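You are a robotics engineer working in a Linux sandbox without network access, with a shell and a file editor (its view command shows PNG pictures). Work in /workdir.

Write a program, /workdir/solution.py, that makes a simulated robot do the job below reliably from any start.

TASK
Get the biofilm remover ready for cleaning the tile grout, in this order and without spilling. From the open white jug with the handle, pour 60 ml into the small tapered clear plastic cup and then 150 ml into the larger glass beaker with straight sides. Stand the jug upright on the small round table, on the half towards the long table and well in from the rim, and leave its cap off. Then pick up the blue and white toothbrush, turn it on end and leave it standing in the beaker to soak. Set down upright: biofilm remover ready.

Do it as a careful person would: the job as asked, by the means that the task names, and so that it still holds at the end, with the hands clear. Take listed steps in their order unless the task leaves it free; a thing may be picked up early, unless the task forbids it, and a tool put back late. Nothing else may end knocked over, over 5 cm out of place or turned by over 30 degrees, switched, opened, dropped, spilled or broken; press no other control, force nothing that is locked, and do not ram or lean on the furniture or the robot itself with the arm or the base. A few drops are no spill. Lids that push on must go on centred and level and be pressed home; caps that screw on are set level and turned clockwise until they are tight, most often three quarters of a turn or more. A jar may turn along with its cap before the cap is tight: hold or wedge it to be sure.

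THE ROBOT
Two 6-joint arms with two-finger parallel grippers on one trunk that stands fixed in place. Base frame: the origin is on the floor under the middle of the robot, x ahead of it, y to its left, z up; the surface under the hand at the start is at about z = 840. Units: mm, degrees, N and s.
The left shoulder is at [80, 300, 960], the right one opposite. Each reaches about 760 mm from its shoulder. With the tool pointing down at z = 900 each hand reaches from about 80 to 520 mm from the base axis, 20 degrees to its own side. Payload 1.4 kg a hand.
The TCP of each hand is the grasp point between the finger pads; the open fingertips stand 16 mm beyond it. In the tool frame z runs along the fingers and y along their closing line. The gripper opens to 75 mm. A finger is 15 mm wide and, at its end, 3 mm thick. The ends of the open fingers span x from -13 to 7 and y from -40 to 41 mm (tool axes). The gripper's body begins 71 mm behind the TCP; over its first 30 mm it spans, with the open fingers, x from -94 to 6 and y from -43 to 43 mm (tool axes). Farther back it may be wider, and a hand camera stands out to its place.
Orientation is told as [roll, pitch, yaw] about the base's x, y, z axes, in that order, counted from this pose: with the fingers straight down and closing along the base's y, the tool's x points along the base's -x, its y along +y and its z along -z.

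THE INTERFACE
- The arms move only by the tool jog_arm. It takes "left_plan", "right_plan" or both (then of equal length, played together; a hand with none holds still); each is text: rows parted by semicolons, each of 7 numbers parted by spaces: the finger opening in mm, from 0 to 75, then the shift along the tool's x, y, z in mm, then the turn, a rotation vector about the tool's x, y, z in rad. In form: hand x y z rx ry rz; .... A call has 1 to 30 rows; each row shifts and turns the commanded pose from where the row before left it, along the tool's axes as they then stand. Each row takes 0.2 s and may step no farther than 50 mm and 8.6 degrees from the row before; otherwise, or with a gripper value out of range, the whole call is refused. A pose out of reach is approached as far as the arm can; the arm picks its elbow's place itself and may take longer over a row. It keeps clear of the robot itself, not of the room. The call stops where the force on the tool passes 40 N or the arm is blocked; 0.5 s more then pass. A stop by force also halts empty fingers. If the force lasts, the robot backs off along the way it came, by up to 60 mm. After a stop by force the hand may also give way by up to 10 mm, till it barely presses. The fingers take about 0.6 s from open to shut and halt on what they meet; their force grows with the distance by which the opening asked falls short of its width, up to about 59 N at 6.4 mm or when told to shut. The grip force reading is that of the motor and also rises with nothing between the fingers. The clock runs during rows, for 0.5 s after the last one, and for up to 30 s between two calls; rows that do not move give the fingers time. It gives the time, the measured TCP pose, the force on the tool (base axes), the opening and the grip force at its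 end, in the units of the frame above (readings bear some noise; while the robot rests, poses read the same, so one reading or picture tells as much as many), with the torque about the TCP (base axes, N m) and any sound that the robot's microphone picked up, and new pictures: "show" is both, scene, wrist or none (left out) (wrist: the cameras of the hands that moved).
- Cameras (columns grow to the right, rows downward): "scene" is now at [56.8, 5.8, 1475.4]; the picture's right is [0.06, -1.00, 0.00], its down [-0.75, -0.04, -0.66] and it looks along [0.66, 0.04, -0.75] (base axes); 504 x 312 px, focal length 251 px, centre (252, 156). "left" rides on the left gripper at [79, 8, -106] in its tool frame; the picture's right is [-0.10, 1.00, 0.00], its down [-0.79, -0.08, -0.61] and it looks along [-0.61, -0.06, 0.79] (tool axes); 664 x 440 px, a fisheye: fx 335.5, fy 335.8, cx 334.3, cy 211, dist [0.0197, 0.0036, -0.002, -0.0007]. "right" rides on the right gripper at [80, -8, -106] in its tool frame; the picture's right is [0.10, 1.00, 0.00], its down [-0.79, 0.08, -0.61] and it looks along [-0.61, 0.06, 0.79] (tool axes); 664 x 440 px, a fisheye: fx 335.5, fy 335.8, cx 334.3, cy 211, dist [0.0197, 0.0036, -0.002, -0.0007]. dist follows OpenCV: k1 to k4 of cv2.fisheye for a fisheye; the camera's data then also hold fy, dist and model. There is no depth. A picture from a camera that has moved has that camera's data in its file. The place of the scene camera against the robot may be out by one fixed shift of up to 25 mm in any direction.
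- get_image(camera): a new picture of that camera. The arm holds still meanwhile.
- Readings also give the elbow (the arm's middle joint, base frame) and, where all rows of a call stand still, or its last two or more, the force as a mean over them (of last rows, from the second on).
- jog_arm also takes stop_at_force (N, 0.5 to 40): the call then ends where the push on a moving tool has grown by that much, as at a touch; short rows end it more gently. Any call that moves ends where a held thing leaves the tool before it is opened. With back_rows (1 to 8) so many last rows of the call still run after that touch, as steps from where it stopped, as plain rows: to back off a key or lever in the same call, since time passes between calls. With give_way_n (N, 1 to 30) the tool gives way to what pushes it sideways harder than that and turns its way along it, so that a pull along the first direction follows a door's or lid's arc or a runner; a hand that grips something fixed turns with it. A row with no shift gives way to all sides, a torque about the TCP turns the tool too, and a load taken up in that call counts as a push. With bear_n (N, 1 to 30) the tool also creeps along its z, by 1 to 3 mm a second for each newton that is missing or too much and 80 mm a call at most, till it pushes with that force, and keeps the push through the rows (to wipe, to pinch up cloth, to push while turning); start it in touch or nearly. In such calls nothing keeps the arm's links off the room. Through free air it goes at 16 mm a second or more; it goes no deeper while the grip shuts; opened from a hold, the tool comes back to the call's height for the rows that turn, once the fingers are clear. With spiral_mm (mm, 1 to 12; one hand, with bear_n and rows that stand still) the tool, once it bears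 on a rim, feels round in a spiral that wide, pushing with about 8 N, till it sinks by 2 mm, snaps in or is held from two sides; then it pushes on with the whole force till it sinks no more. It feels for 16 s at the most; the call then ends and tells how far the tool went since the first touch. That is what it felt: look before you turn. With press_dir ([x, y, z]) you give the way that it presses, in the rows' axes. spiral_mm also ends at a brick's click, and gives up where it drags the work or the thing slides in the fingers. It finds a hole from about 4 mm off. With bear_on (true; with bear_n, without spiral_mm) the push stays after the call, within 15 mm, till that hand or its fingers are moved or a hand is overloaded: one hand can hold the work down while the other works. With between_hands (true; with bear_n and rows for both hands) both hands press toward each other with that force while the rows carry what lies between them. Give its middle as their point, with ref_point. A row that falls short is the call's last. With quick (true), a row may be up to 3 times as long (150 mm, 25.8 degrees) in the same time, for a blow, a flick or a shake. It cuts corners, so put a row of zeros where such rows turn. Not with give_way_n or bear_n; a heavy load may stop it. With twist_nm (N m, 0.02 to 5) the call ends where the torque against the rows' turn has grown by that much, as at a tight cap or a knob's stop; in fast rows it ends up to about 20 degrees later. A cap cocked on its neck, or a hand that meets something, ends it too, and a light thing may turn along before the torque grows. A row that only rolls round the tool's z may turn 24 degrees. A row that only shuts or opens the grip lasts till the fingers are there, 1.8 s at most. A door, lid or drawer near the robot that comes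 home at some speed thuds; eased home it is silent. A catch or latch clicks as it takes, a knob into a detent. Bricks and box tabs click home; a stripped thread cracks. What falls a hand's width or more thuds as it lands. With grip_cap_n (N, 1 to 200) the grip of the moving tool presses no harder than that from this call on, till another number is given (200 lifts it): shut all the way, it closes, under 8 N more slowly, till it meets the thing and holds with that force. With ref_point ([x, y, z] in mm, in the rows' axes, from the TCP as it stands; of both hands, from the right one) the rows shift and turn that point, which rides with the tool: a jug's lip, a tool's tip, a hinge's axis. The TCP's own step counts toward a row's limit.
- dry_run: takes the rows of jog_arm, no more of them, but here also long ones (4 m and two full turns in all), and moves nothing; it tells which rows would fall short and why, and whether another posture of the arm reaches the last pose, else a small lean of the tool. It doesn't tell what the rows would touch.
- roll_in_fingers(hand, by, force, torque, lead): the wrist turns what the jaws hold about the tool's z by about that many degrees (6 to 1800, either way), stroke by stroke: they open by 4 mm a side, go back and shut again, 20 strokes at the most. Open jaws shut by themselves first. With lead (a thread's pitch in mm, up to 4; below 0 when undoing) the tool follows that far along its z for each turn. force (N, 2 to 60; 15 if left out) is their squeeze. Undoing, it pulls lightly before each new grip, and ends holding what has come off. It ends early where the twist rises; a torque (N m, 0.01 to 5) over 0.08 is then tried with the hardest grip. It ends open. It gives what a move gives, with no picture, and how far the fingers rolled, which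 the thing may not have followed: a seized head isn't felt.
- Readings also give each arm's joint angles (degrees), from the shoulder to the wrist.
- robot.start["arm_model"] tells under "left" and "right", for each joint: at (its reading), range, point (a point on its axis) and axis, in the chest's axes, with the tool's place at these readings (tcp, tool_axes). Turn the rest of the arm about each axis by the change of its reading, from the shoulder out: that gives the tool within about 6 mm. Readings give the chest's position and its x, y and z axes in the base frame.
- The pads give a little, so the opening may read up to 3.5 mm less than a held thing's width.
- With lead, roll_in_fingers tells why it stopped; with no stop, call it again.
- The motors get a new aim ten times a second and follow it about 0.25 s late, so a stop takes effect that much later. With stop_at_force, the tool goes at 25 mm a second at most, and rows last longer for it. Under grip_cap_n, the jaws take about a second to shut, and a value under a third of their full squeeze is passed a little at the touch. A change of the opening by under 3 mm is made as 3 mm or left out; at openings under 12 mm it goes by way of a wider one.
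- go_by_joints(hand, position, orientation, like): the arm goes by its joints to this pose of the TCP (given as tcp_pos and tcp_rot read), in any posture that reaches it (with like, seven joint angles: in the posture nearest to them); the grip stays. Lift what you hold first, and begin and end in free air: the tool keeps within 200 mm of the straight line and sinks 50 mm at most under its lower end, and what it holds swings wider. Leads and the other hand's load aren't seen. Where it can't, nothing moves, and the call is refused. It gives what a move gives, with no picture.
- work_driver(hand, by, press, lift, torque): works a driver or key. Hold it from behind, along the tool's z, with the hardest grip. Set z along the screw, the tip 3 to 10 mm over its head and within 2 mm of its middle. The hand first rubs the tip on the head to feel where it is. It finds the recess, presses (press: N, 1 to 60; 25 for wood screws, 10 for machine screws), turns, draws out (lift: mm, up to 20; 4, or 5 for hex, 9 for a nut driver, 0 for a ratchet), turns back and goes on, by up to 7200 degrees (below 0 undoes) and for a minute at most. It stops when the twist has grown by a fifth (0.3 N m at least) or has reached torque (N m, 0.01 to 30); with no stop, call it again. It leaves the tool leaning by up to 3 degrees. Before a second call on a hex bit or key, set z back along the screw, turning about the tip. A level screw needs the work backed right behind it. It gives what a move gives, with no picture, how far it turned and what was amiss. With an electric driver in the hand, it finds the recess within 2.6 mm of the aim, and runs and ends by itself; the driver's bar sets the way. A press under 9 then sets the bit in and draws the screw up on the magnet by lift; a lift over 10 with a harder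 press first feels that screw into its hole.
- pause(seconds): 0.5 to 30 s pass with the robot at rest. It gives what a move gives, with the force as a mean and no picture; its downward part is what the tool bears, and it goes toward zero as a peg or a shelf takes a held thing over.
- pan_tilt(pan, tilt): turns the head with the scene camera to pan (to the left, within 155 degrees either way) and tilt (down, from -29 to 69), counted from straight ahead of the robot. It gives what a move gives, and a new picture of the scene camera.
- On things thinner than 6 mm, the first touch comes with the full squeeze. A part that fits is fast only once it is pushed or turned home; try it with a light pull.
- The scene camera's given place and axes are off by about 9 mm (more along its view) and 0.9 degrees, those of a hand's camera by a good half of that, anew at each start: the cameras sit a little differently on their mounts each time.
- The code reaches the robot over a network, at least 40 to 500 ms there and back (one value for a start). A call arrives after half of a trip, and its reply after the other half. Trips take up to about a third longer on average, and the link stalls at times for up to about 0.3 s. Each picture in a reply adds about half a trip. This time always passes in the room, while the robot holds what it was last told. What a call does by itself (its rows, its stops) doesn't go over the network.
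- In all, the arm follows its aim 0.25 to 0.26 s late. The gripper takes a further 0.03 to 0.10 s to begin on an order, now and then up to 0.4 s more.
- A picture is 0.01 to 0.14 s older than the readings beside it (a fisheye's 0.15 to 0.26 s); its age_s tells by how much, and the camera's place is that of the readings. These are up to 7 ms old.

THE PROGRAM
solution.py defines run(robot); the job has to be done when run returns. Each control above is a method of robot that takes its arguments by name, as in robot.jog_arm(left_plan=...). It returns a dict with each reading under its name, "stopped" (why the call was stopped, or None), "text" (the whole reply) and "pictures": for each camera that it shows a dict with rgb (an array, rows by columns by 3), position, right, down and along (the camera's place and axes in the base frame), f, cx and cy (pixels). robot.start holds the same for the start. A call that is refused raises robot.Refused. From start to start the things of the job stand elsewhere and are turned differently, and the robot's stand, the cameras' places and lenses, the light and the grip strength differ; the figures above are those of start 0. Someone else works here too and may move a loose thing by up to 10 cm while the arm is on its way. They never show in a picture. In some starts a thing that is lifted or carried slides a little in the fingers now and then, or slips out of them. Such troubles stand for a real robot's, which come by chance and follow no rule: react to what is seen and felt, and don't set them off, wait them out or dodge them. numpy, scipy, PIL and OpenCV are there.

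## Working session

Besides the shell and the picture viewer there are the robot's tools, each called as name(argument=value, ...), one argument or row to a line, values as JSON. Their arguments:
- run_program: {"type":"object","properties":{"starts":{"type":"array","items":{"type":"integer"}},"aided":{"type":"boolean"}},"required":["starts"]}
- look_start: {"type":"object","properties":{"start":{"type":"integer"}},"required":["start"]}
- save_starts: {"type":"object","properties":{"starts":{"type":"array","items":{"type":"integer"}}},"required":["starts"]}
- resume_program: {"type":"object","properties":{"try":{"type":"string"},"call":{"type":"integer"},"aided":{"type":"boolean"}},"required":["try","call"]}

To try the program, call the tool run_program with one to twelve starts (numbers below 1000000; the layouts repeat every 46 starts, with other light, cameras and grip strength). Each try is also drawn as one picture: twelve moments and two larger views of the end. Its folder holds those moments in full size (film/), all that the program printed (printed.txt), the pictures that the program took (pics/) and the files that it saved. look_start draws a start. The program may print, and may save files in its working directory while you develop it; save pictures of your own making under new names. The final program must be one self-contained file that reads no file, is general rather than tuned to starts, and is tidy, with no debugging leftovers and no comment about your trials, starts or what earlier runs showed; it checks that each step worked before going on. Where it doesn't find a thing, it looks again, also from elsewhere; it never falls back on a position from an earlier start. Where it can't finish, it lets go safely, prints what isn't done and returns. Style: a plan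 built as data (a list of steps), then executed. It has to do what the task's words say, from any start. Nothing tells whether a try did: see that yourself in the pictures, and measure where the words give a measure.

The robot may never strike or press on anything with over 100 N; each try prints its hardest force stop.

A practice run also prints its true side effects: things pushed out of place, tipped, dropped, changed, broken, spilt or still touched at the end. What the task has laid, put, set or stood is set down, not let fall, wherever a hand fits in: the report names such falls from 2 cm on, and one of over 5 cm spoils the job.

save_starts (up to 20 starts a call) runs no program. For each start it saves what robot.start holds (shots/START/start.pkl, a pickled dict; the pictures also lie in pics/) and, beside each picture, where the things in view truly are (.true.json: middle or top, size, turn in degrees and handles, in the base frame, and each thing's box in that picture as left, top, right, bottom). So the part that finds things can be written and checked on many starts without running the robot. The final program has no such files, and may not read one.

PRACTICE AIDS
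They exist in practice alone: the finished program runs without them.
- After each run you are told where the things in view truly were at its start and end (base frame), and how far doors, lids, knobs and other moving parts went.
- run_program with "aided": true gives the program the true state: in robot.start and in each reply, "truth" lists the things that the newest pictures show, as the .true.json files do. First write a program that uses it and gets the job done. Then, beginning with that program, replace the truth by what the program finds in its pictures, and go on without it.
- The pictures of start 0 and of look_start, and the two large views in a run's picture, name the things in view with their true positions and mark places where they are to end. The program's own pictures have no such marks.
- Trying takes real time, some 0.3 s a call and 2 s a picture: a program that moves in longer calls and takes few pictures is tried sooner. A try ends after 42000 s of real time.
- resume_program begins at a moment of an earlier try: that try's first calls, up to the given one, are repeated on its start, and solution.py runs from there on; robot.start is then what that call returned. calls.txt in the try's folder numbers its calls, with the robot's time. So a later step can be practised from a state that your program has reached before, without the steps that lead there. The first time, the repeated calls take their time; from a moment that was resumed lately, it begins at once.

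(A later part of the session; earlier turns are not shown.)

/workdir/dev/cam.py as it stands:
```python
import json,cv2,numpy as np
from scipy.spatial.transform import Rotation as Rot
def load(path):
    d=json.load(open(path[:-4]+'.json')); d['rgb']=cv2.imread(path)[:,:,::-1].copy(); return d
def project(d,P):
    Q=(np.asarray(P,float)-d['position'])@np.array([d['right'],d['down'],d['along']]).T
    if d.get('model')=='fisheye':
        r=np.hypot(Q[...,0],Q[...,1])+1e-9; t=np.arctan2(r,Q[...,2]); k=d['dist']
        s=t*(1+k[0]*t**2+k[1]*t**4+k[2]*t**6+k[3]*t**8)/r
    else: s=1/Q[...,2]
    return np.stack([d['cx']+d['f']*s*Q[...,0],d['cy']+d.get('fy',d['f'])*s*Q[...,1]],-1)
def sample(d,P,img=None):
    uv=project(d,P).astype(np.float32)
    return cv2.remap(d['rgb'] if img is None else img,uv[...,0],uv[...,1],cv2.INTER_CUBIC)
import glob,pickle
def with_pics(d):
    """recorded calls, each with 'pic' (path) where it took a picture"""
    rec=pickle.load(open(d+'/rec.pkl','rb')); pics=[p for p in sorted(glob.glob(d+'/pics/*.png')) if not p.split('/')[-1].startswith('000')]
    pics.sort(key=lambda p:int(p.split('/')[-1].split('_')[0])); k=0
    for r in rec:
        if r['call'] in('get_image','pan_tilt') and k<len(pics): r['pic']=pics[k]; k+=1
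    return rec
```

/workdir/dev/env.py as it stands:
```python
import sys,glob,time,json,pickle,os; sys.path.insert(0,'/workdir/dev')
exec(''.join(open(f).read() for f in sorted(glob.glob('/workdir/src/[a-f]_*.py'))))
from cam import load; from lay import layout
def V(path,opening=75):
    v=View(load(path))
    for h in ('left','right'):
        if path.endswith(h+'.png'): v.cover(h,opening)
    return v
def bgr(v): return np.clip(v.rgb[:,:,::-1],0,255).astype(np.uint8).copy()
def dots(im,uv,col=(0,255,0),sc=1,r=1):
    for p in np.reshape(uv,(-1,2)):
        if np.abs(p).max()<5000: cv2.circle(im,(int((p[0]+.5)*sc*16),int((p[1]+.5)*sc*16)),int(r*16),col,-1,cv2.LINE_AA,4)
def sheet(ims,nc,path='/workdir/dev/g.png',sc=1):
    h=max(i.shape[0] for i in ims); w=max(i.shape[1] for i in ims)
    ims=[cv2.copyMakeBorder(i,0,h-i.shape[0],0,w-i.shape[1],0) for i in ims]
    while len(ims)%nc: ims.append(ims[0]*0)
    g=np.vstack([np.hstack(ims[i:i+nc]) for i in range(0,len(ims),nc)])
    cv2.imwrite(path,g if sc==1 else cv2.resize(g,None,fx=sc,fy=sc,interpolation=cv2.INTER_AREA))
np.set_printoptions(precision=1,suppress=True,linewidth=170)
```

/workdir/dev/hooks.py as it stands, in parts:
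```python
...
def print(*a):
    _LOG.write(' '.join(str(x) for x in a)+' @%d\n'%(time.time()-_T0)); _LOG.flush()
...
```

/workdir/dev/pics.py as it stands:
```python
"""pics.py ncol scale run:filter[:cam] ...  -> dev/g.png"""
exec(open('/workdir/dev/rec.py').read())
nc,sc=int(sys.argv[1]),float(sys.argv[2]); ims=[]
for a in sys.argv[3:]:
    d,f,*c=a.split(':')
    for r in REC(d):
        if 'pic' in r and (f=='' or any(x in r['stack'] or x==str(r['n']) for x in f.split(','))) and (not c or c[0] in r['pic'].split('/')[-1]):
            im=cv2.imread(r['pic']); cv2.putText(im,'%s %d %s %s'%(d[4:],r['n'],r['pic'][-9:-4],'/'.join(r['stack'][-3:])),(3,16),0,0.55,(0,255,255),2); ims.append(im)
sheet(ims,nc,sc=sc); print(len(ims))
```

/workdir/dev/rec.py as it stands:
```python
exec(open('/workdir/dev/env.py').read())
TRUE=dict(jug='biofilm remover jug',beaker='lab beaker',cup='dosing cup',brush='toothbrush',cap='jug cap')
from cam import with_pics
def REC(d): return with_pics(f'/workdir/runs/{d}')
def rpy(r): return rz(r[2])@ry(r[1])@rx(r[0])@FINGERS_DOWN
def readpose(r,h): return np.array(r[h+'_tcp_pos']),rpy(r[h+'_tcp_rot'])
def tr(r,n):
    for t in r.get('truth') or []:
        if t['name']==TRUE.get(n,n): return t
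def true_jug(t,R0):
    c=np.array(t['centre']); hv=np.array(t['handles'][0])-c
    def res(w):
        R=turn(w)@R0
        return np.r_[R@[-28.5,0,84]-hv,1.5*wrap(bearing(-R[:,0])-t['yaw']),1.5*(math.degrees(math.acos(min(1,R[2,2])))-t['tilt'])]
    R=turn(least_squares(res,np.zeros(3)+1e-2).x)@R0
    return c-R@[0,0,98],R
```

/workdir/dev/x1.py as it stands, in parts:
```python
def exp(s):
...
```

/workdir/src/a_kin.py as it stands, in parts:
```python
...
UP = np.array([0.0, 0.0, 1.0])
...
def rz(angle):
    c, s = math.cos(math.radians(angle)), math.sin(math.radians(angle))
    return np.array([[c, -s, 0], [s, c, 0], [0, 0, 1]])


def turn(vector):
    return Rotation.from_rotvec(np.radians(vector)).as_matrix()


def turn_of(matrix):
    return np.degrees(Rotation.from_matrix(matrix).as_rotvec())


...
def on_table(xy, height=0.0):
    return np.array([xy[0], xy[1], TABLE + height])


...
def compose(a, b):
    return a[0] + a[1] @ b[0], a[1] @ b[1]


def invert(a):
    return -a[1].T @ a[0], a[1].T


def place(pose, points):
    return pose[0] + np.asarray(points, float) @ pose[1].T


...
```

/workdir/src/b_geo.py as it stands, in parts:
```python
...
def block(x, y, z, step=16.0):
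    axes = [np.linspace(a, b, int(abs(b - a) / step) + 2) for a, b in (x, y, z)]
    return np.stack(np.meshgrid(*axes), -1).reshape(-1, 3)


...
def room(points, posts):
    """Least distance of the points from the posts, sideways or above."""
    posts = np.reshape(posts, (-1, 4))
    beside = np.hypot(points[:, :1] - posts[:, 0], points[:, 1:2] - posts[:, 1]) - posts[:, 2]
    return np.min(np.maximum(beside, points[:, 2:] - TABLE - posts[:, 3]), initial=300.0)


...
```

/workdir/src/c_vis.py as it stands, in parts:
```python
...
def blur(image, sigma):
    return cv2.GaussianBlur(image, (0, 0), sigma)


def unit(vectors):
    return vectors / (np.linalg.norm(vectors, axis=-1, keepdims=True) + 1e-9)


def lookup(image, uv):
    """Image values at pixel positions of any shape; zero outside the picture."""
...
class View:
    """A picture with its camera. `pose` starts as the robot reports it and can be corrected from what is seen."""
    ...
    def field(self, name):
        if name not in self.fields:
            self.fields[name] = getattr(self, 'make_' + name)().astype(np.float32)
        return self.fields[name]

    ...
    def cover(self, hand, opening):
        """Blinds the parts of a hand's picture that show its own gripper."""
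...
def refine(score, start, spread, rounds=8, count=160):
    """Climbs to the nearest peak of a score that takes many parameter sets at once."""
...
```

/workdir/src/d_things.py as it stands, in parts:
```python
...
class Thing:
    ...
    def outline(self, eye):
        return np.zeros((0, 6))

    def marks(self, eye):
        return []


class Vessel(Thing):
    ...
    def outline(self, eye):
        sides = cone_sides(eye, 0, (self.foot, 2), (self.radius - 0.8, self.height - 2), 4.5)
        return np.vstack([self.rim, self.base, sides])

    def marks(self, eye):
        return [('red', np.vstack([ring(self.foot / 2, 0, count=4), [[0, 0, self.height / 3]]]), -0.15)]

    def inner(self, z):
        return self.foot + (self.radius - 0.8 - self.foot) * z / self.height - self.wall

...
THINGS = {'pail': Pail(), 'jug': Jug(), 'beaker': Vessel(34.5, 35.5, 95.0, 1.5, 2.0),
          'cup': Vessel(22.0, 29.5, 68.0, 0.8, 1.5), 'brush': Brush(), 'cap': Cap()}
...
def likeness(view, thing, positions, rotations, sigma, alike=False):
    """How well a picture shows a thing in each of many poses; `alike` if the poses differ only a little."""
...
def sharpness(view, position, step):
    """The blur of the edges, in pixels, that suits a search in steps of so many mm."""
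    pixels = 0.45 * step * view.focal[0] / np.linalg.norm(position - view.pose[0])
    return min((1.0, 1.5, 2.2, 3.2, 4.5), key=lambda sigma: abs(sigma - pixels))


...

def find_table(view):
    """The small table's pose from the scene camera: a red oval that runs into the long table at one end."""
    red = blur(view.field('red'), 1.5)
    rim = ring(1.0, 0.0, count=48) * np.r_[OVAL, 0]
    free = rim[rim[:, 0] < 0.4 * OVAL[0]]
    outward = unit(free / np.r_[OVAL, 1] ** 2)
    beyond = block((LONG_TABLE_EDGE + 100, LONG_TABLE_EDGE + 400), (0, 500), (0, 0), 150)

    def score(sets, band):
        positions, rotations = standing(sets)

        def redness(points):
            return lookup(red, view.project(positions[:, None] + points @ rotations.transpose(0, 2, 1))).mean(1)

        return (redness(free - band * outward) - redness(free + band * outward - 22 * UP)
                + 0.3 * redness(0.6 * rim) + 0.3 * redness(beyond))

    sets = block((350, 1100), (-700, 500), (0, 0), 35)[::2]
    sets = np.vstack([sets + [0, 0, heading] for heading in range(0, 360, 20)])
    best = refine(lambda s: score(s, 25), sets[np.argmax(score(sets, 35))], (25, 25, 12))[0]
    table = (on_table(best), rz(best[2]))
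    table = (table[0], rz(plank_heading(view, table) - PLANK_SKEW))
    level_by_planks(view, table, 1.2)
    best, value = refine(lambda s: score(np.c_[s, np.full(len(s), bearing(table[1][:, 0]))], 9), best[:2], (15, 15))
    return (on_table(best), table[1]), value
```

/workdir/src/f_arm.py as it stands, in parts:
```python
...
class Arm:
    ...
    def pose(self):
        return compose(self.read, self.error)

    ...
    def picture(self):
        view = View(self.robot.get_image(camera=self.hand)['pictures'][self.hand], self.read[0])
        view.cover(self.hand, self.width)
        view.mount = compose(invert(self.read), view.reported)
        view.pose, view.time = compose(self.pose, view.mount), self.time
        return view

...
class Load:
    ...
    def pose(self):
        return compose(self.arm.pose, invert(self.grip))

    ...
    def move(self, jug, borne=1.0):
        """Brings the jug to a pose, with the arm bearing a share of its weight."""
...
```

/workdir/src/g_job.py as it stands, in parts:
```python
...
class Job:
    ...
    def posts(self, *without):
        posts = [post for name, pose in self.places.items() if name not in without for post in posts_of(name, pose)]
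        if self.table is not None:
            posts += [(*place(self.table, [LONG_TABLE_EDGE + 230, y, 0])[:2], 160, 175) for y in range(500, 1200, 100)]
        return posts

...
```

View /workdir/dev/g.png

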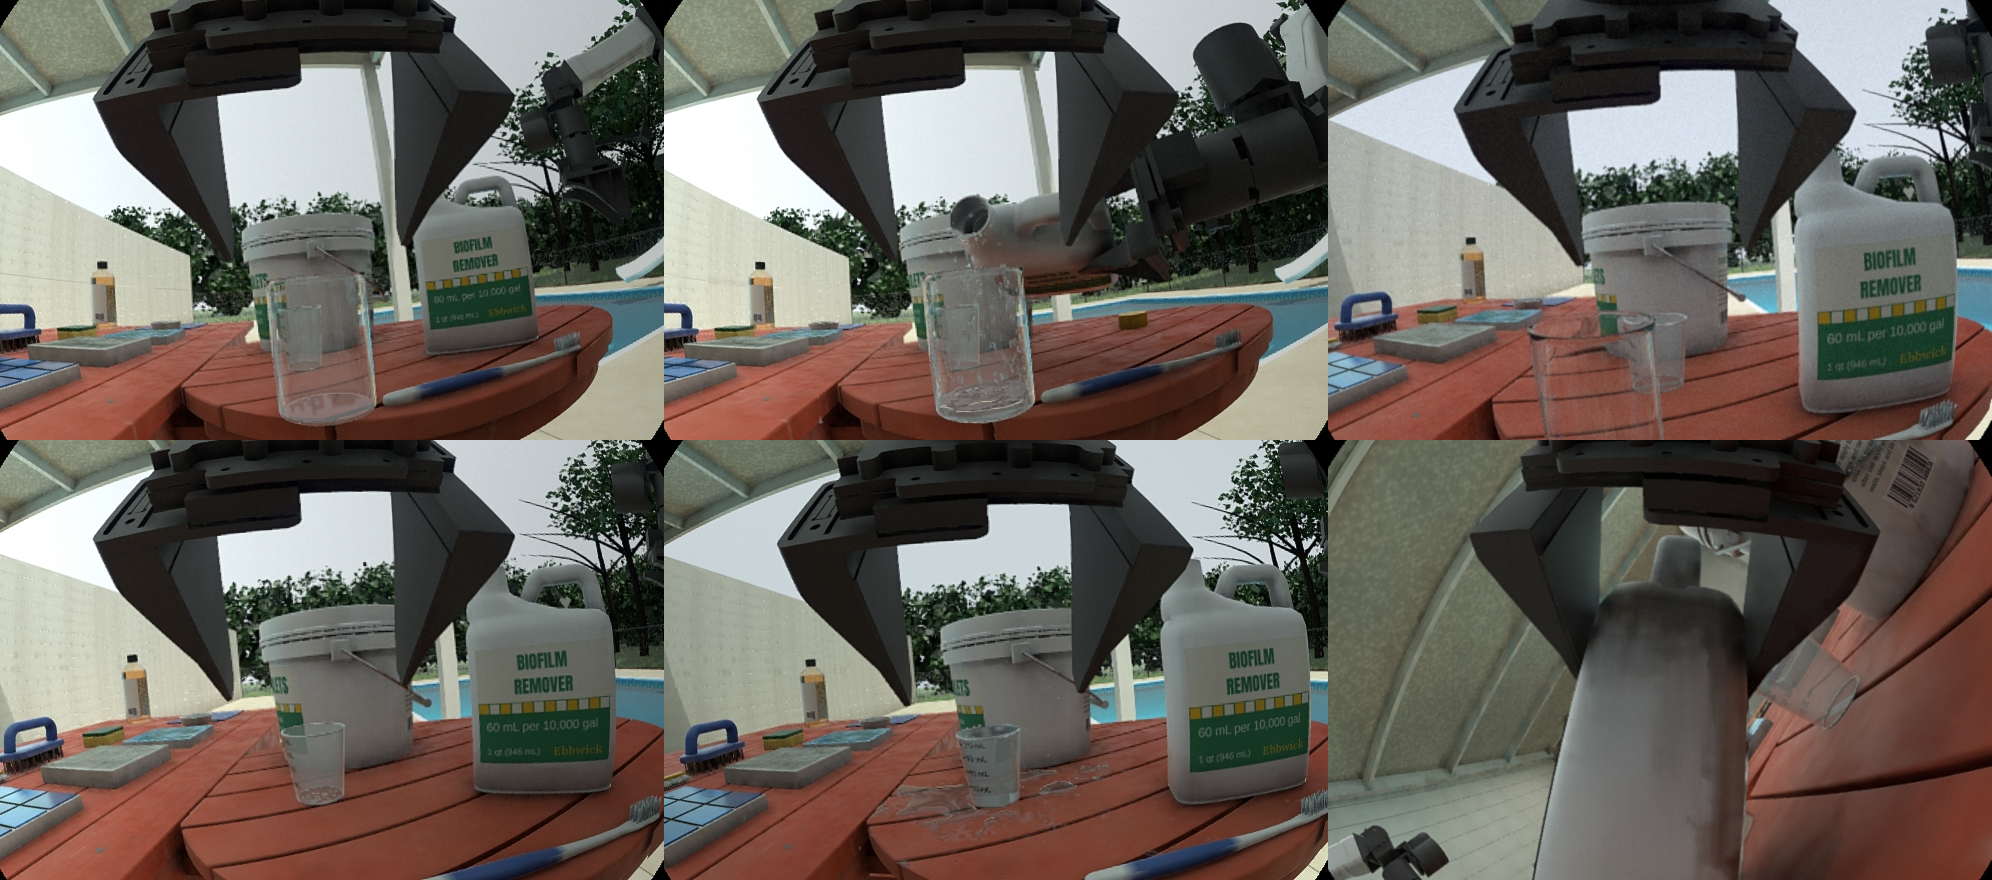

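```bash
cd /workdir; grep -n '##' runs/018_start19/log.txt | cut -c1-150 | head -40; tail -22 runs/020_start20/log.txt | cut -c1-60,130-230; cat > dev/t.py <<'E'
exec(open('/workdir/dev/rec.py').read())
L=sorted(glob.glob('runs/018_start19/pics/*left.png'))[2:]
def prep(p): 
    l=np.log(cv2.imread(p).astype(np.float32)+14)[::-1,::-1][240:440,235:395]; return blur(l,0.9)-blur(l,7)
R=prep(L[0]); ims=[]
for p in L[1:]:
    d=np.abs(prep(p)-R).mean(2); ims.append(cv2.cvtColor(np.clip(d*2000,0,255).astype(np.uint8),cv2.COLOR_GRAY2BGR)); cv2.putText(ims[-1],p[-12:-9]+' %.3f'%np.median(d),(2,12),0,.45,(0,255,255))
sheet(ims,10)
E
python3 dev/t.py
```

```text
21:## a 40
25:##  {'name': 'lab beaker', 'centre': [621.0, 102.0, 887.0], 'size': [75.0, 71.0, 95.0], 'yaw': 135.0, 'tilt': 0, 'foot_top_z': [840.0, 935.0]}
26:## a 42
30:##  {'name': 'lab beaker', 'centre': [621.0, 102.0, 887.0], 'size': [75.0, 71.0, 95.0], 'yaw': 135.0, 'tilt': 0, 'foot_top_z': [840.0, 935.0]}
31:## a 44
35:##  {'name': 'lab beaker', 'centre': [621.0, 102.0, 887.0], 'size': [75.0, 71.0, 95.0], 'yaw': 135.0, 'tilt': 0, 'foot_top_z': [840.0, 935.0]}
36:## a 46
40:##  {'name': 'lab beaker', 'centre': [621.0, 102.0, 887.0], 'size': [75.0, 71.0, 95.0], 'yaw': 135.0, 'tilt': 0, 'foot_top_z': [840.0, 935.0]}
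41:## a 48
45:##  {'name': 'lab beaker', 'centre': [621.0, 102.0, 887.0], 'size': [75.0, 71.0, 95.0], 'yaw': 135.0, 'tilt': 0, 'foot_top_z': [840.0, 935.0]}
46:## a 50
50:##  {'name': 'lab beaker', 'centre': [621.0, 102.0, 887.0], 'size': [75.0, 71.0, 95.0], 'yaw': 135.0, 'tilt': 0, 'foot_top_z': [840.0, 935.0]}
51:## a 52
55:##  {'name': 'lab beaker', 'centre': [621.0, 102.0, 887.0], 'size': [75.0, 71.0, 95.0], 'yaw': 135.0, 'tilt': 0, 'foot_top_z': [840.0, 935.0]}
56:## a 54
60:##  {'name': 'lab beaker', 'centre': [621.0, 102.0, 887.0], 'size': [75.0, 71.0, 95.0], 'yaw': 135.0, 'tilt': 0, 'foot_top_z': [840.0, 935.0]}
61:## a 56
65:##  {'name': 'lab beaker', 'centre': [621.0, 102.0, 887.0], 'size': [75.0, 71.0, 95.0], 'yaw': 135.0, 'tilt': 0, 'foot_top_z': [840.0, 935.0]}
66:## a 58
70:##  {'name': 'lab beaker', 'centre': [621.0, 102.0, 887.0], 'size': [75.0, 71.0, 95.0], 'yaw': 135.0, 'tilt': 0, 'foot_top_z': [840.0, 935.0]}
71:## a 60
75:##  {'name': 'lab beaker', 'centre': [621.0, 102.0, 887.0], 'size': [75.0, 71.0, 95.0], 'yaw': 135.0, 'tilt': 0, 'foot_top_z': [840.0, 935.0]}
76:## a 62
80:##  {'name': 'lab beaker', 'centre': [621.0, 102.0, 887.0], 'size': [75.0, 71.0, 95.0], 'yaw': 135.0, 'tilt': 0, 'foot_top_z': [840.0, 935.0]}
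81:## a 64
85:##  {'name': 'lab beaker', 'centre': [621.0, 102.0, 887.0], 'size': [75.0, 71.0, 95.0], 'yaw': 135.0, 'tilt': 0, 'foot_top_z': [840.0, 935.0]}
86:## a 66
90:##  {'name': 'lab beaker', 'centre': [621.0, 102.0, 887.0], 'size': [75.0, 71.0, 95.0], 'yaw': 135.0, 'tilt': 0, 'foot_top_z': [840.0, 935.0]}
91:## a 68
95:##  {'name': 'lab beaker', 'centre': [621.0, 102.0, 887.0], 'size': [75.0, 71.0, 95.0], 'yaw': 135.0, 'tilt': 0, 'foot_top_z': [840.0, 935.0]}
96:## a 70
100:##  {'name': 'lab beaker', 'centre': [621.0, 102.0, 887.0], 'size': [75.0, 71.0, 95.0], 'yaw': 135.0, 'tilt': 0, 'foot_top_z': [840.0, 935.0]}
101:## a 72
105:##  {'name': 'lab beaker', 'centre': [621.0, 102.0, 887.0], 'size': [75.0, 71.0, 95.0], 'yaw': 135.0, 'tilt': 0, 'foot_top_z': [840.0, 935.0]}
106:## a 74
110:##  {'name': 'lab beaker', 'centre': [621.0, 102.0, 887.0], 'size': [75.0, 71.0, 95.0], 'yaw': 135.0, 'tilt': 0, 'foot_top_z': [840.0, 935.0]}
111:## a 76
115:##  {'name': 'lab beaker', 'centre': [621.0, 102.0, 887.0], 'size': [75.0, 71.0, 95.0], 'yaw': 135.0, 'tilt': 0, 'foot_top_z': [840.0, 935.0]}
116:## a 78
   des err [ 3.1  3.7 19.8] dq [ 0.3 -0.1 -2.  -0.8  0.9  0..79  2.16 11.64 -1.03 -4.27] @1439
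t=51.0 right [ 632.8   23.4 1028.8] err [  -3.6    1.9 -111.-8.8, -7.6, -10.6] M [-0.09, 0.21, 0.06] w 58.8 50.4 @2000
   des err [ 2.   2.  21.7] dq [ 0.2 -0.9 -0.7 -1.7  0.6  0..98  3.39 10.27 -1.52 -3.19] @2000
t=55.9 right [ 633.4   22.1 1037.8] err [  -2.2    1.8 -110.4.5, 4.4, -7.7] M [-0.27, 0.31, 0.03] w 58.8 51.0 @2224
   des err [ 2.8  1.3 21.3] dq [ 0.  -0.8 -0.7 -1.8  0.3  0..    3.43  9.97 -1.93 -3.17] @2224
t=58.4 right [ 587.1   -5.  1092.4] err [ -1.7   2.  -94.4] , 5.3, -5.5] M [-0.23, 0.41, 0.11] w 58.8 50.5 @2320
   des err [ 1.3 -2.  15.9] dq [ 0.  -0.8 -0.3 -1.6  1.2  0..64  3.6   8.46 -2.03 -3.07] @2320
t=60.9 right [ 538.1  -41.2 1131.3] err [  0.    4.1 -65.3] .4, -1.1] M [-0.05, 0.35, 0.05] w 58.1 47.3 @2415
   des err [ 0.5 -4.4 18.8] dq [-0.  -0.9 -0.9 -1.2  1.6 -0..98  2.67  6.34 -2.99 -2.46] @2415
t=62.2 right [ 493.6  -81.  1013.3] err [ -2.6   1.3 -53.6] .3, -7.4] M [0.01, 0.28, 0.07] w 58.1 47.1 @2418
   des err [ 2.5 -2.4  8. ] dq [-0.2  0.2 -1.8  1.6  1.3  0..57  1.33  6.26 -4.52  0.21] @2418
t=65.7 right [ 530.2 -146.2 1105.2] err [ -0.5  -0.2 -78.5] .7] M [-0.04, 0.07, -0.05] w 57.4 54.4 @2430
   des err [ 5.8  3.8 33.2] dq [ 0.2 -0.8 -1.9 -2.9 -0.1  0. 8.94 0.38 0.24] @2430
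t=66.7 right [ 529.7 -146.  1000.5] err [-12.8  -2.7 -83.9] .6, -5.7] M [-0.08, 0.3, -0.03] w 57.4 54.6 @2433
   des err [ 5.3  4.  23.5] dq [ 0.2 -1.2 -1.4 -0.9 -0.2  0..4  10.93  0.25  0.16] @2433
t=67.7 right [ 536.1 -143.9  994. ] err [ -9.7  -1.3 -58.2] 3.1] M [-0.03, 0.29, 0.0] w 57.4 53.9 @2435
   des err [11.7  6.1 47. ] dq [ 0.3 -2.3 -2.2 -3.  -0.3  0. 8.91 0.18 0.17] @2435
STOPPED stopped in row 2 (right hand): the force on the tool commanded pose is now the measured one @2453
t=70.0 right [ 528.8 -149.8  970.9] err [0. 0. 0.] rot err [0.02] w 75.1 0.1 @2453
t=71.5 right [ 440.1 -199.2  973. ] err [2.3 0.8 1. ] rot er.3] M [0.06, -0.12, -0.08] w 75.1 0.0 @2456
t=74.8 right [ 328.8 -318.5  978.3] err [-1.2  1.5 -1.7] rot0.4] M [0.01, -0.04, 0.02] w 75.1 0.0 @2462
t=79.0 left [595.4  53.3 971.8] err [-0.9  3.5 -2.1] rot err [0.01, 0.14, -0.01] w 75.1 0.0 @2473
```

View /workdir/dev/g.png

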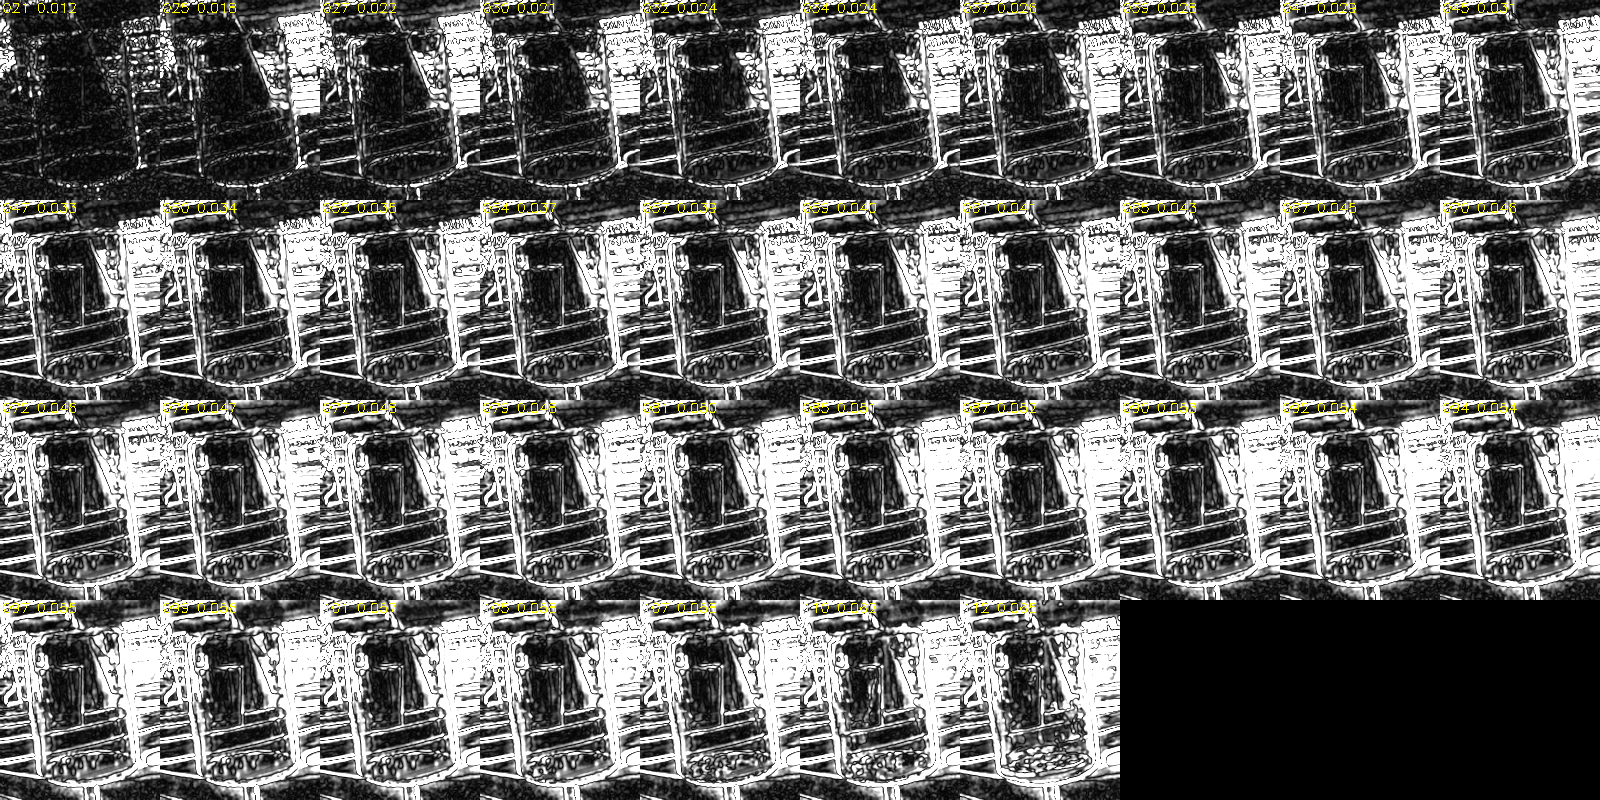

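```bash
cd /workdir; cat > dev/t.py <<'E'
exec(open('/workdir/dev/rec.py').read())
L=sorted(glob.glob('runs/018_start19/pics/*left.png'))[2:]
v0=V(L[0])
for p in L[::3]:
    v=V(p); print(p[-12:-9],np.round(v.pose[0]-v0.pose[0],2).tolist(),np.round(turn_of(v.pose[1]@v0.pose[1].T),2).tolist(),np.round(v.project(np.array([621,102,860.]))-v0.project(np.array([621,102,860.])),2).tolist())
def prep(p): 
    l=np.log(cv2.imread(p).astype(np.float32)+14)[::-1,::-1]; return blur(l,0.9)-blur(l,7)
ims=[]; 
for a,p in zip(L,L[1:]):
    R=prep(a)[240:440,235:395]; I=prep(p)[240:440,235:395]; W=np.eye(2,3,dtype=np.float32); m=np.zeros(R.shape[:2],np.uint8); m[95:]=1
    cc,W=cv2.findTransformECC(R.mean(2),I.mean(2),W,cv2.MOTION_AFFINE,(3,30,1e-4),m,3)
    I=cv2.warpAffine(I,W,R.shape[1::-1],flags=cv2.INTER_CUBIC|cv2.WARP_INVERSE_MAP)
    d=np.abs(I-R).mean(2); ims.append(cv2.cvtColor(np.clip(d*2000,0,255).astype(np.uint8),cv2.COLOR_GRAY2BGR)); cv2.putText(ims[-1],p[-12:-9]+' %.3f %.1f'%(np.median(d),W[1,2]),(2,12),0,.45,(0,255,255))
sheet(ims[-20:],10)
E
python3 dev/t.py;  grep -c . runs/018_start19/log.txt; grep -n 'left' runs/018_start19/log.txt | head -5 | cut -c1-200; sed -n 30,60p runs/018_start19/calls.txt | tr '\n' ';'; python3 - <<'E'
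import pickle
for s in (12,31):
  for r in pickle.load(open(f'/workdir/runs/022_start{s}/rec.pkl','rb')):
    if 'time_s' in r and 25<=r['n']<=47: print(r['n'],r['call'][:3],r['left_tcp_pos'],r['left_tcp_rot'],end=' | ')
  print()
E
```

```text
019 [0.0, 0.0, 0.0] [0.0, 0.0, 0.0] [0.0, 0.0]
027 [-0.1, -0.2, -0.4] [0.0, 0.05, -0.03] [0.63, 0.63]
034 [-0.4, 0.0, -0.7] [0.01, 0.07, -0.05] [0.95, 1.27]
041 [-0.4, -0.1, -0.8] [0.01, 0.08, -0.07] [1.22, 1.4]
050 [-0.4, -0.1, -1.0] [0.01, 0.1, -0.09] [1.38, 1.71]
057 [-0.4, -0.2, -1.1] [0.01, 0.11, -0.11] [1.62, 1.84]
065 [-0.3, -0.1, -1.3] [-0.01, 0.13, -0.14] [1.65, 2.1]
072 [-0.3, -0.2, -1.4] [-0.01, 0.14, -0.16] [1.9, 2.23]
079 [-0.3, -0.2, -1.5] [-0.01, 0.15, -0.17] [1.98, 2.39]
087 [-0.3, -0.3, -1.6] [-0.0, 0.16, -0.19] [2.21, 2.52]
094 [-0.2, -0.3, -1.7] [-0.01, 0.16, -0.2] [2.2, 2.64]
101 [-0.2, -0.4, -1.8] [-0.0, 0.17, -0.21] [2.39, 2.77]
110 [-0.4, -0.4, -1.9] [0.01, 0.17, -0.2] [2.57, 3.0]
116
2:t=3.1 left [330.1 329.6 976.3] err [ 0.1 -0.4 -3.7] rot err [0.1 0.7 0.1] dq [-0.2  0.7  0.2 -0.2 -0.2 -0.3] F [1.7, -0.2, -1.6] M [0.03, -0.03, 0.06] w 75.0 0.2
3:t=7.2 left [551.  175.9 960.9] err [0.8 2.  4.1] rot err [ 0.3 -0.5  0.7] dq [ 0.1 -0.6  0.1  0.  -0.7 -0.1] F [2.3, 0.7, 1.1] M [0.01, 0.16, 0.09] w 75.0 0.0
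30 33.9 s get_image;31 34.9 s go_by_joints;32 35.1 s get_image;33 37.4 s pause;34 37.6 s get_image;35 38.7 s go_by_joints;36 38.9 s get_image;37 41.2 s pause;38 41.4 s get_image;39 41.7 s get_image;40 42.1 s get_image;41 43.1 s go_by_joints;42 43.3 s get_image;43 45.6 s pause;44 45.8 s get_image;45 46.9 s go_by_joints;46 47.1 s get_image;47 49.4 s pause;48 49.6 s get_image;49 50.7 s go_by_joints;50 50.9 s get_image;51 53.2 s pause;52 53.4 s get_image;53 54.4 s go_by_joints;54 54.6 s get_image;55 57.0 s pause;56 57.2 s get_image;57 57.5 s get_image;58 57.8 s get_image;59 58.9 s go_by_joints;60 59.0 s get_image;25 jog [699.9, 100.9, 939.7] [3.1, -65.3, -52.8] | 27 go_ [699.8, 100.5, 939.9] [3.1, -65.4, -52.9] | 28 go_ [699.8, 100.5, 939.9] [3.1, -65.4, -52.9] | 29 go_ [699.8, 100.5, 940.0] [3.1, -65.4, -52.9] | 30 go_ [699.9, 100.5, 940.0] [3.2, -65.4, -53.0] | 32 go_ [699.9, 100.4, 940.0] [3.2, -65.4, -53.0] | 35 go_ [699.8, 100.3, 939.9] [3.2, -65.4, -53.0] | 36 go_ [699.9, 100.4, 940.0] [3.2, -65.4, -53.0] | 37 go_ [699.8, 100.2, 940.0] [3.2, -65.4, -53.1] | 38 go_ [699.8, 100.2, 940.0] [3.2, -65.4, -53.1] | 39 jog [598.0, 119.4, 946.5] [3.2, -65.7, -82.7] | 41 go_ [598.0, 119.4, 946.5] [3.2, -65.6, -82.6] | 42 go_ [598.0, 119.5, 946.4] [3.2, -65.6, -82.6] | 43 go_ [598.0, 119.5, 946.4] [3.1, -65.6, -82.6] | 45 go_ [598.0, 119.6, 946.3] [3.1, -65.6, -82.5] | 
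26 jog [303.4, 381.5, 1032.3] [1.2, -13.4, 16.8] | 27 jog [303.3, 381.6, 1032.3] [1.2, -13.4, 16.8] | 29 jog [303.3, 381.6, 1032.3] [1.2, -13.4, 16.8] | 30 jog [303.3, 381.6, 1032.3] [1.2, -13.4, 16.8] | 31 jog [303.3, 381.6, 1032.3] [1.2, -13.4, 16.8] | 32 jog [303.2, 381.5, 1032.3] [1.2, -13.4, 16.8] | 34 go_ [303.2, 381.5, 1032.3] [1.2, -13.4, 16.8] | 36 jog [505.9, 52.8, 949.3] [-4.2, -71.2, 4.6] | 38 go_ [506.0, 53.0, 949.3] [-4.2, -71.2, 4.5] | 39 go_ [505.9, 53.0, 949.2] [-4.2, -71.2, 4.5] | 40 go_ [505.9, 53.1, 949.1] [-4.1, -71.2, 4.5] | 42 go_ [505.9, 53.1, 949.0] [-4.1, -71.2, 4.5] | 45 go_ [505.8, 53.1, 948.8] [-4.1, -71.2, 4.4] | 46 go_ [505.7, 53.1, 948.7] [-4.1, -71.2, 4.4] | 47 go_ [505.6, 53.1, 948.6] [-4.0, -71.1, 4.4] | 
```

View /workdir/dev/g.png

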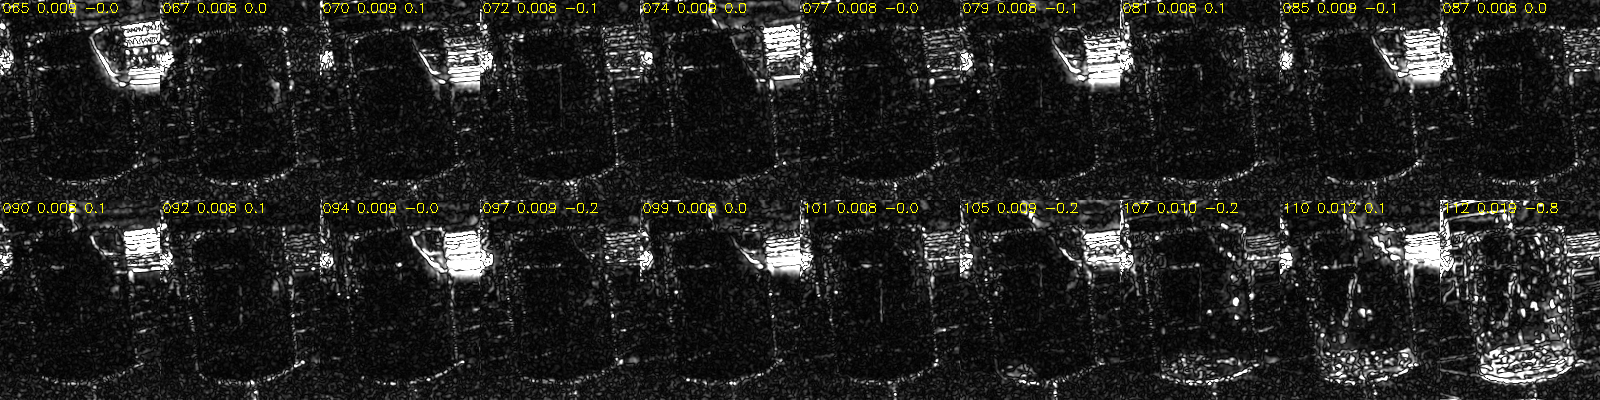

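```bash
cd /workdir
cat > dev/t.py <<'E'
exec(open('/workdir/dev/rec.py').read())
R=REC('022_start12')
r=R[25]; print(r['call'],r['args'],r['pic']); print(tr(r,'cup')); print(tr(r,'jug')); print(json.load(open('shots/0/pics/000_left.true.json'))['things'][0]); print(os.listdir('runs/022_start12/pics')[:12])
E
python3 dev/t.py
```

```text
get_image {'camera': 'left'} /workdir/runs/022_start12/pics/031_left.png
{'name': 'dosing cup', 'centre': [704.0, -86.0, 874.0], 'size': [60.0, 60.0, 68.0], 'yaw': 167.0, 'tilt': 0, 'foot_top_z': [840.0, 908.0]}
{'name': 'biofilm remover jug', 'centre': [541.0, -127.0, 979.0], 'size': [127.0, 64.0, 196.0], 'yaw': -147.0, 'tilt': 0, 'foot_top_z': [881.0, 1077.0], 'handles': [[518.0, -142.0, 1064.0]]}
{'name': 'biofilm remover jug', 'centre': [578.0, -127.0, 938.0], 'size': [127.0, 64.0, 196.0], 'yaw': -16.0, 'tilt': 0, 'foot_top_z': [840.0, 1035.0], 'handles': [[605.0, -134.0, 1022.0]], 'box': [-53, 272, 111, 510]}
['123_left.png', '054_left.png', '093_right.json', '104_right.json', '028_right.json', '112_right.json', '016_right.json', '101_right.png', '114_left.json', '079_right.png', '000_scene.png', '039_right.json']
```

```bash
cd /workdir; python3 - <<'E'
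p='src/d_things.py'; s=open(p).read()
s=s.replace('''def find_table(view):''','''def locate(view, thing, pose, reach, lean=1.5):
    """The pose near a given one that one picture shows best, and its score. The thing may be shifted every way."""
    middle = place(pose, [0, 0, thing.posts[0][2] / 2])
    sight = unit(middle - view.pose[0])
    aside = unit(np.cross(UP, sight))
    axes = np.array([aside, np.cross(sight, aside), sight])

    def poses(sets):
        leaning = turn(sets[:, 3:] * [1, 1, not thing.round])
        return middle + sets[:, :3] @ axes + leaning @ (pose[0] - middle), leaning @ pose[1]

    def score(sets, step):
        strange = np.square(sets / [reach, reach, reach, 2 * lean, 2 * lean, 4 * lean]).sum(1)
        return likeness(view, thing, *poses(sets), sharpness(view, middle, step), True) - 0.012 * strange

    step = reach / 7
    sets = np.vstack([block((-reach, reach), (-reach, reach), (deep, deep), step)[::2] for deep in (-reach / 2, 0, reach / 2)])
    sets = np.c_[sets, 0 * sets]
    scores, found = score(sets, step), []
    for _ in range(4):
        best = sets[np.argmax(scores)]
        scores[np.hypot(*(sets - best)[:, :2].T) < 2.5 * step] = -9
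        best = refine(lambda s: score(s, step, ), best, (step / 2, step / 2, reach / 3, lean, lean, 2 * lean), 3, 120)[0]
        found.append(refine(lambda s: score(s, 0), best, (step / 3, step / 3, reach / 5, lean / 2, lean / 2, lean), 6, 120))
    best, value = max(found, key=lambda one: one[1])
    positions, rotations = poses(best[None])
    return (positions[0], rotations[0]), value


def find_table(view):''')
open(p,'w').write(s)
E
cat >> dev/rec.py <<'E'
def RV(d,n,R=None):
    """view of call n with the pose that the program believed, and the record"""
    R=R or REC(d); r=[x for x in R if x['n']==n][0]; cam=r['args'].get('camera','scene'); v=View(load(r['pic']))
    if cam!='scene':
        last=[x for x in R if x['n']<n and 'time_s' in x][-1]; v.read=readpose(last,cam); v.pivot=v.read[0]; v.cover(cam,last[cam+'_width'])
        v.mount=compose(invert(v.read),v.reported); v.pose=compose(compose(v.read,r['error'][cam]),v.mount); v.time=last['time_s']
    return v,r
def truths(R,n):
    T={}
    for x in R:
        if x['n']<=n:
            for t in x.get('truth') or []: T[t['name']]=t
    out={k:(on_table(T[v]['centre']),rz(T[v]['yaw']+180*(k=='jug'))) for k,v in TRUE.items() if v in T}
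    if 'pail handle' in T: out['pail']=(on_table(T['pail handle']['pivot']),rz(0))
    return out
def show(im,v,thing,pose,col=(0,255,0),sc=1,r=.7):
    eye=place(invert(pose),v.pose[0]); o=thing.outline(eye)
    if len(o): dots(im,v.project(place(pose,o[:,:3])),col,sc,r)
    else: dots(im,v.project(place(pose,thing.marks(eye)[0][1])),col,sc,r)
def crop(im,uv,w=100,h=None):
    h=h or w; u,v=np.clip(uv,[w,h],[im.shape[1]-w,im.shape[0]-h]).astype(int); return im[v-h:v+h,u-w:u+w].copy()
E
cat > dev/t.py <<'E'
exec(open('/workdir/dev/rec.py').read())
ims=[]
for d in sorted(glob.glob('runs/022*')):
    d=d[5:]; R=REC(d); k=0
    for r in R:
        if 'pic' in r and r['stack'][-3:]==['pour','look','picture'] or 'pic' in r and r['stack'][-3:]==['align','look','picture'] and len(ims)%2:
            v,r=RV(d,r['n'],R); name='cup' if r['n']<[x['n'] for x in R if 'straighten' in x['stack'] or x['n']==R[-1]['n'] or x['stack'][-3:]==['pour','look','picture'] and x['n']>r['n']][0] and k<1.5 else 'beaker'
            k+=r['stack'][-3]=='pour'; name='cup' if k<2 else 'beaker'
            T=truths(R,r['n'])[name]; t=time.time(); p,s=locate(v,THINGS[name],T,22)
            print(d,r['n'],name,p[0]-T[0],turn_of(p[1]@T[1].T),'%.2f %.2fs'%(s,time.time()-t))
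            im=cv2.resize(bgr(v),None,fx=2,fy=2); show(im,v,THINGS[name],T,(255,0,0),2); show(im,v,THINGS[name],p,sc=2); ims.append(crop(im,2*v.project(T[0]+40*UP),160))
sheet(ims,6)
E
python3 dev/t.py
```

```text
022_start0 38 cup [ 6.4 -0.3  8.8] [-0.9  0.2  0. ] 0.47 0.23s
022_start12 26 cup [  4.5 -12.9   6.7] [-1.   1.1  0. ] 0.51 0.20s
022_start12 40 beaker [  0.2 -14.4   2.6] [0.5 1.  0. ] 0.51 0.24s
022_start12 44 beaker [4.3 3.4 2.4] [-1.   1.2 -0. ] 0.55 0.16s
022_start31 37 cup [ 5.7 -9.7 18.5] [-0.9 -0.9 -0. ] 0.39 0.14s
022_start31 41 cup [ 1.9  0.9 11.1] [ 0.8 -1.2  0. ] 0.54 0.19s
022_start31 50 beaker [ 4.2 -5.8 -0. ] [ 2.7 -1.6 -0. ] 0.51 0.24s
022_start31 54 beaker [1.6 3.  7.3] [-1.1  1.  -0. ] 0.53 0.21s
022_start33 36 cup [-5.3  4.9 -4.3] [ 1.6 -0.9  0. ] 0.38 0.15s
022_start8 51 cup [-14.7   3.7  -5.8] [0.  1.4 0. ] 0.48 0.19s
```

View /workdir/dev/g.png

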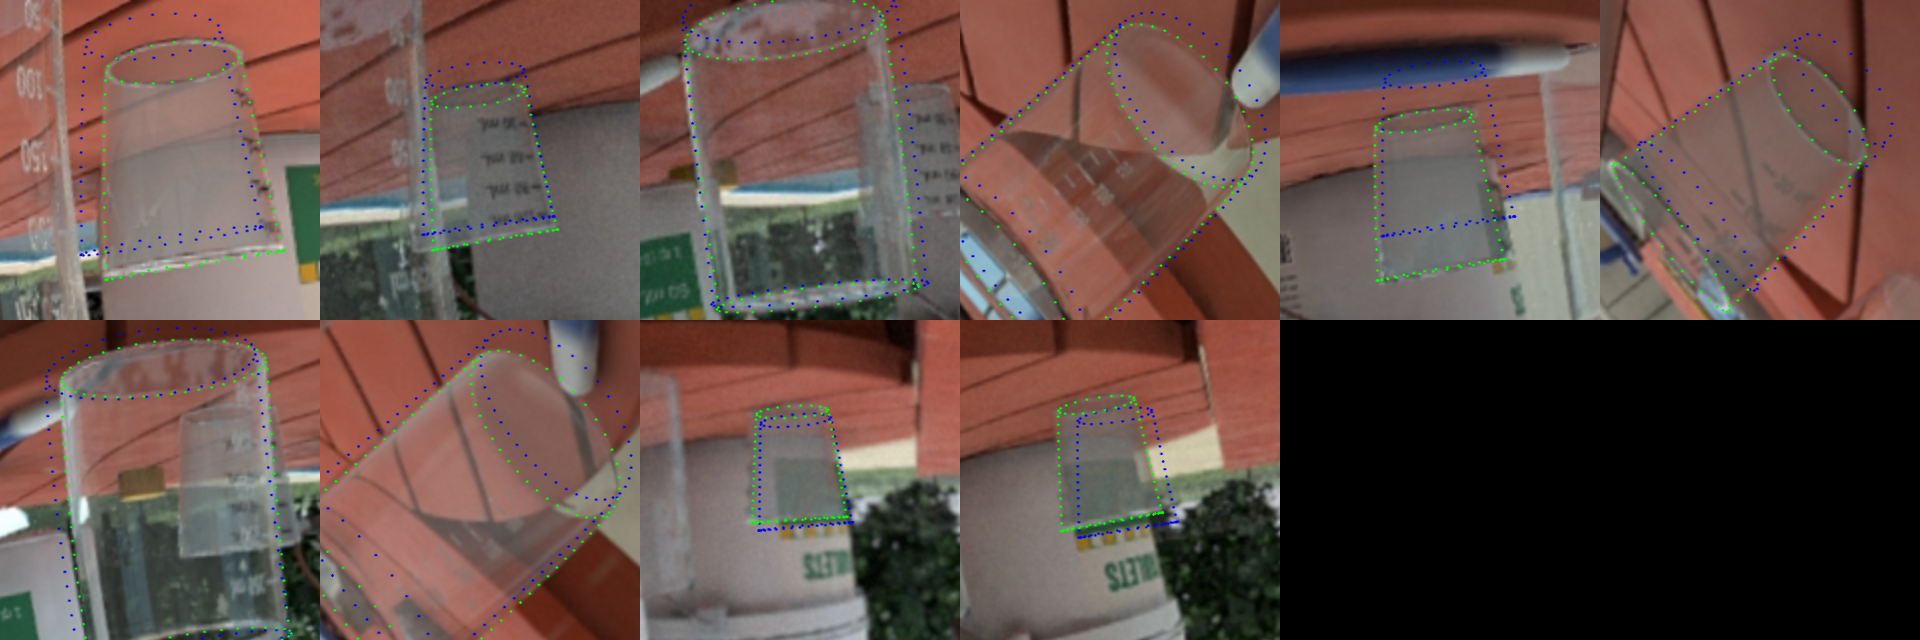

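```bash
cd /workdir; cat > src/d_x_gauge.py <<'E'


# ---------------------------------------------------------------- watching a vessel fill

class Gauge:
    """Compares pictures of a vessel from a resting camera, each sampled on an upright plane through the vessel."""

    def __init__(self, view, vessel, pose):
        self.vessel, self.fix = vessel, compose(invert(view.reported), view.pose)
        eye = place(invert(pose), view.pose[0])
        step = 0.8 * np.linalg.norm(eye) / view.focal[0]
        aside = unit(np.cross(UP, eye))
        below = vessel.radius * eye[2] / (np.linalg.norm(eye[:2]) - vessel.radius) + 8
        across, high = np.meshgrid(np.arange(-vessel.radius - 12, vessel.radius + 12, step),
                                   np.arange(-below, vessel.height + 5, step))
        grid = across[..., None] * aside + high[..., None] * UP
        self.grid = place(pose, grid)
        rays = unit(grid - eye)
        along = grid[..., None, :] + np.arange(-60, 60, 0.5)[:, None] * rays[..., None, :]
        within = ((np.hypot(along[..., 0], along[..., 1]) < vessel.inner(along[..., 2]) - 1.5)
                  & (along[..., 2] > vessel.floor))
        self.lowest = np.where(within, along[..., 2], np.inf).min(-1)
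        self.highest = np.where(within, along[..., 2], -np.inf).max(-1)
        self.first = self.last = self.patch(view)

    def patch(self, view):
        view.pose = compose(view.reported, self.fix)
        return lookup(blur(view.field('light'), 0.6), view.project(self.grid))

    def stir(self, view):
        """The share of the vessel's floor that has changed since the last picture."""
        patch = self.patch(view)
        old, new = (blur(p, 0.8) - blur(p, 7) for p in (self.last, patch))
        self.last = patch
        change = np.abs(new - old).mean(2)
        slope = np.hypot(*np.gradient(old.mean(2)))
        moved = change > 3.2 * np.median(change) + 0.6 * cv2.dilate(slope, np.ones((3, 3))) + 0.004
        return float(moved[self.lowest < self.vessel.floor + 5].mean())
E
cat > dev/t.py <<'E'
exec(open('/workdir/dev/rec.py').read())
L=sorted(glob.glob('runs/018_start19/pics/*left.png'))[2:]
v=V(L[0]); p,s=locate(v,THINGS['beaker'],(on_table([621,102]),rz(0)),28); print(p[0],s)
t=time.time(); g=Gauge(v,THINGS['beaker'],p); print(time.time()-t,g.grid.shape)
print(['%.3f'%g.stir(V(q)) for q in L[1:]])
ims=[np.clip(np.exp(x)-14,0,255).astype(np.uint8)[::-1,:,::-1] for x in(g.first,g.last)]
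ims+=[cv2.cvtColor(np.clip(np.nan_to_num(x,posinf=0,neginf=0)*2.5,0,255).astype(np.uint8)[::-1],cv2.COLOR_GRAY2BGR) for x in(g.lowest,g.highest)]
d=g.last-g.first; d-=np.median(d,(0,1)); ims.append(np.clip(128+d*400,0,255).astype(np.uint8)[::-1,:,::-1])
sheet(ims,5,sc=1.6)
E
python3 dev/t.py
```

```text
[625.9 101.  859.2] 0.5691552053450105
1.240386962890625 (210, 162, 3)
['0.001', '0.006', '0.004', '0.000', '0.001', '0.001', '0.000', '0.000', '0.001', '0.000', '0.000', '0.000', '0.000', '0.001', '0.001', '0.000', '0.005', '0.000', '0.000', '0.000', '0.002', '0.000', '0.000', '0.000', '0.001', '0.001', '0.000', '0.000', '0.000', '0.000', '0.004', '0.001', '0.000', '0.025', '0.086', '0.194', '0.350']
```

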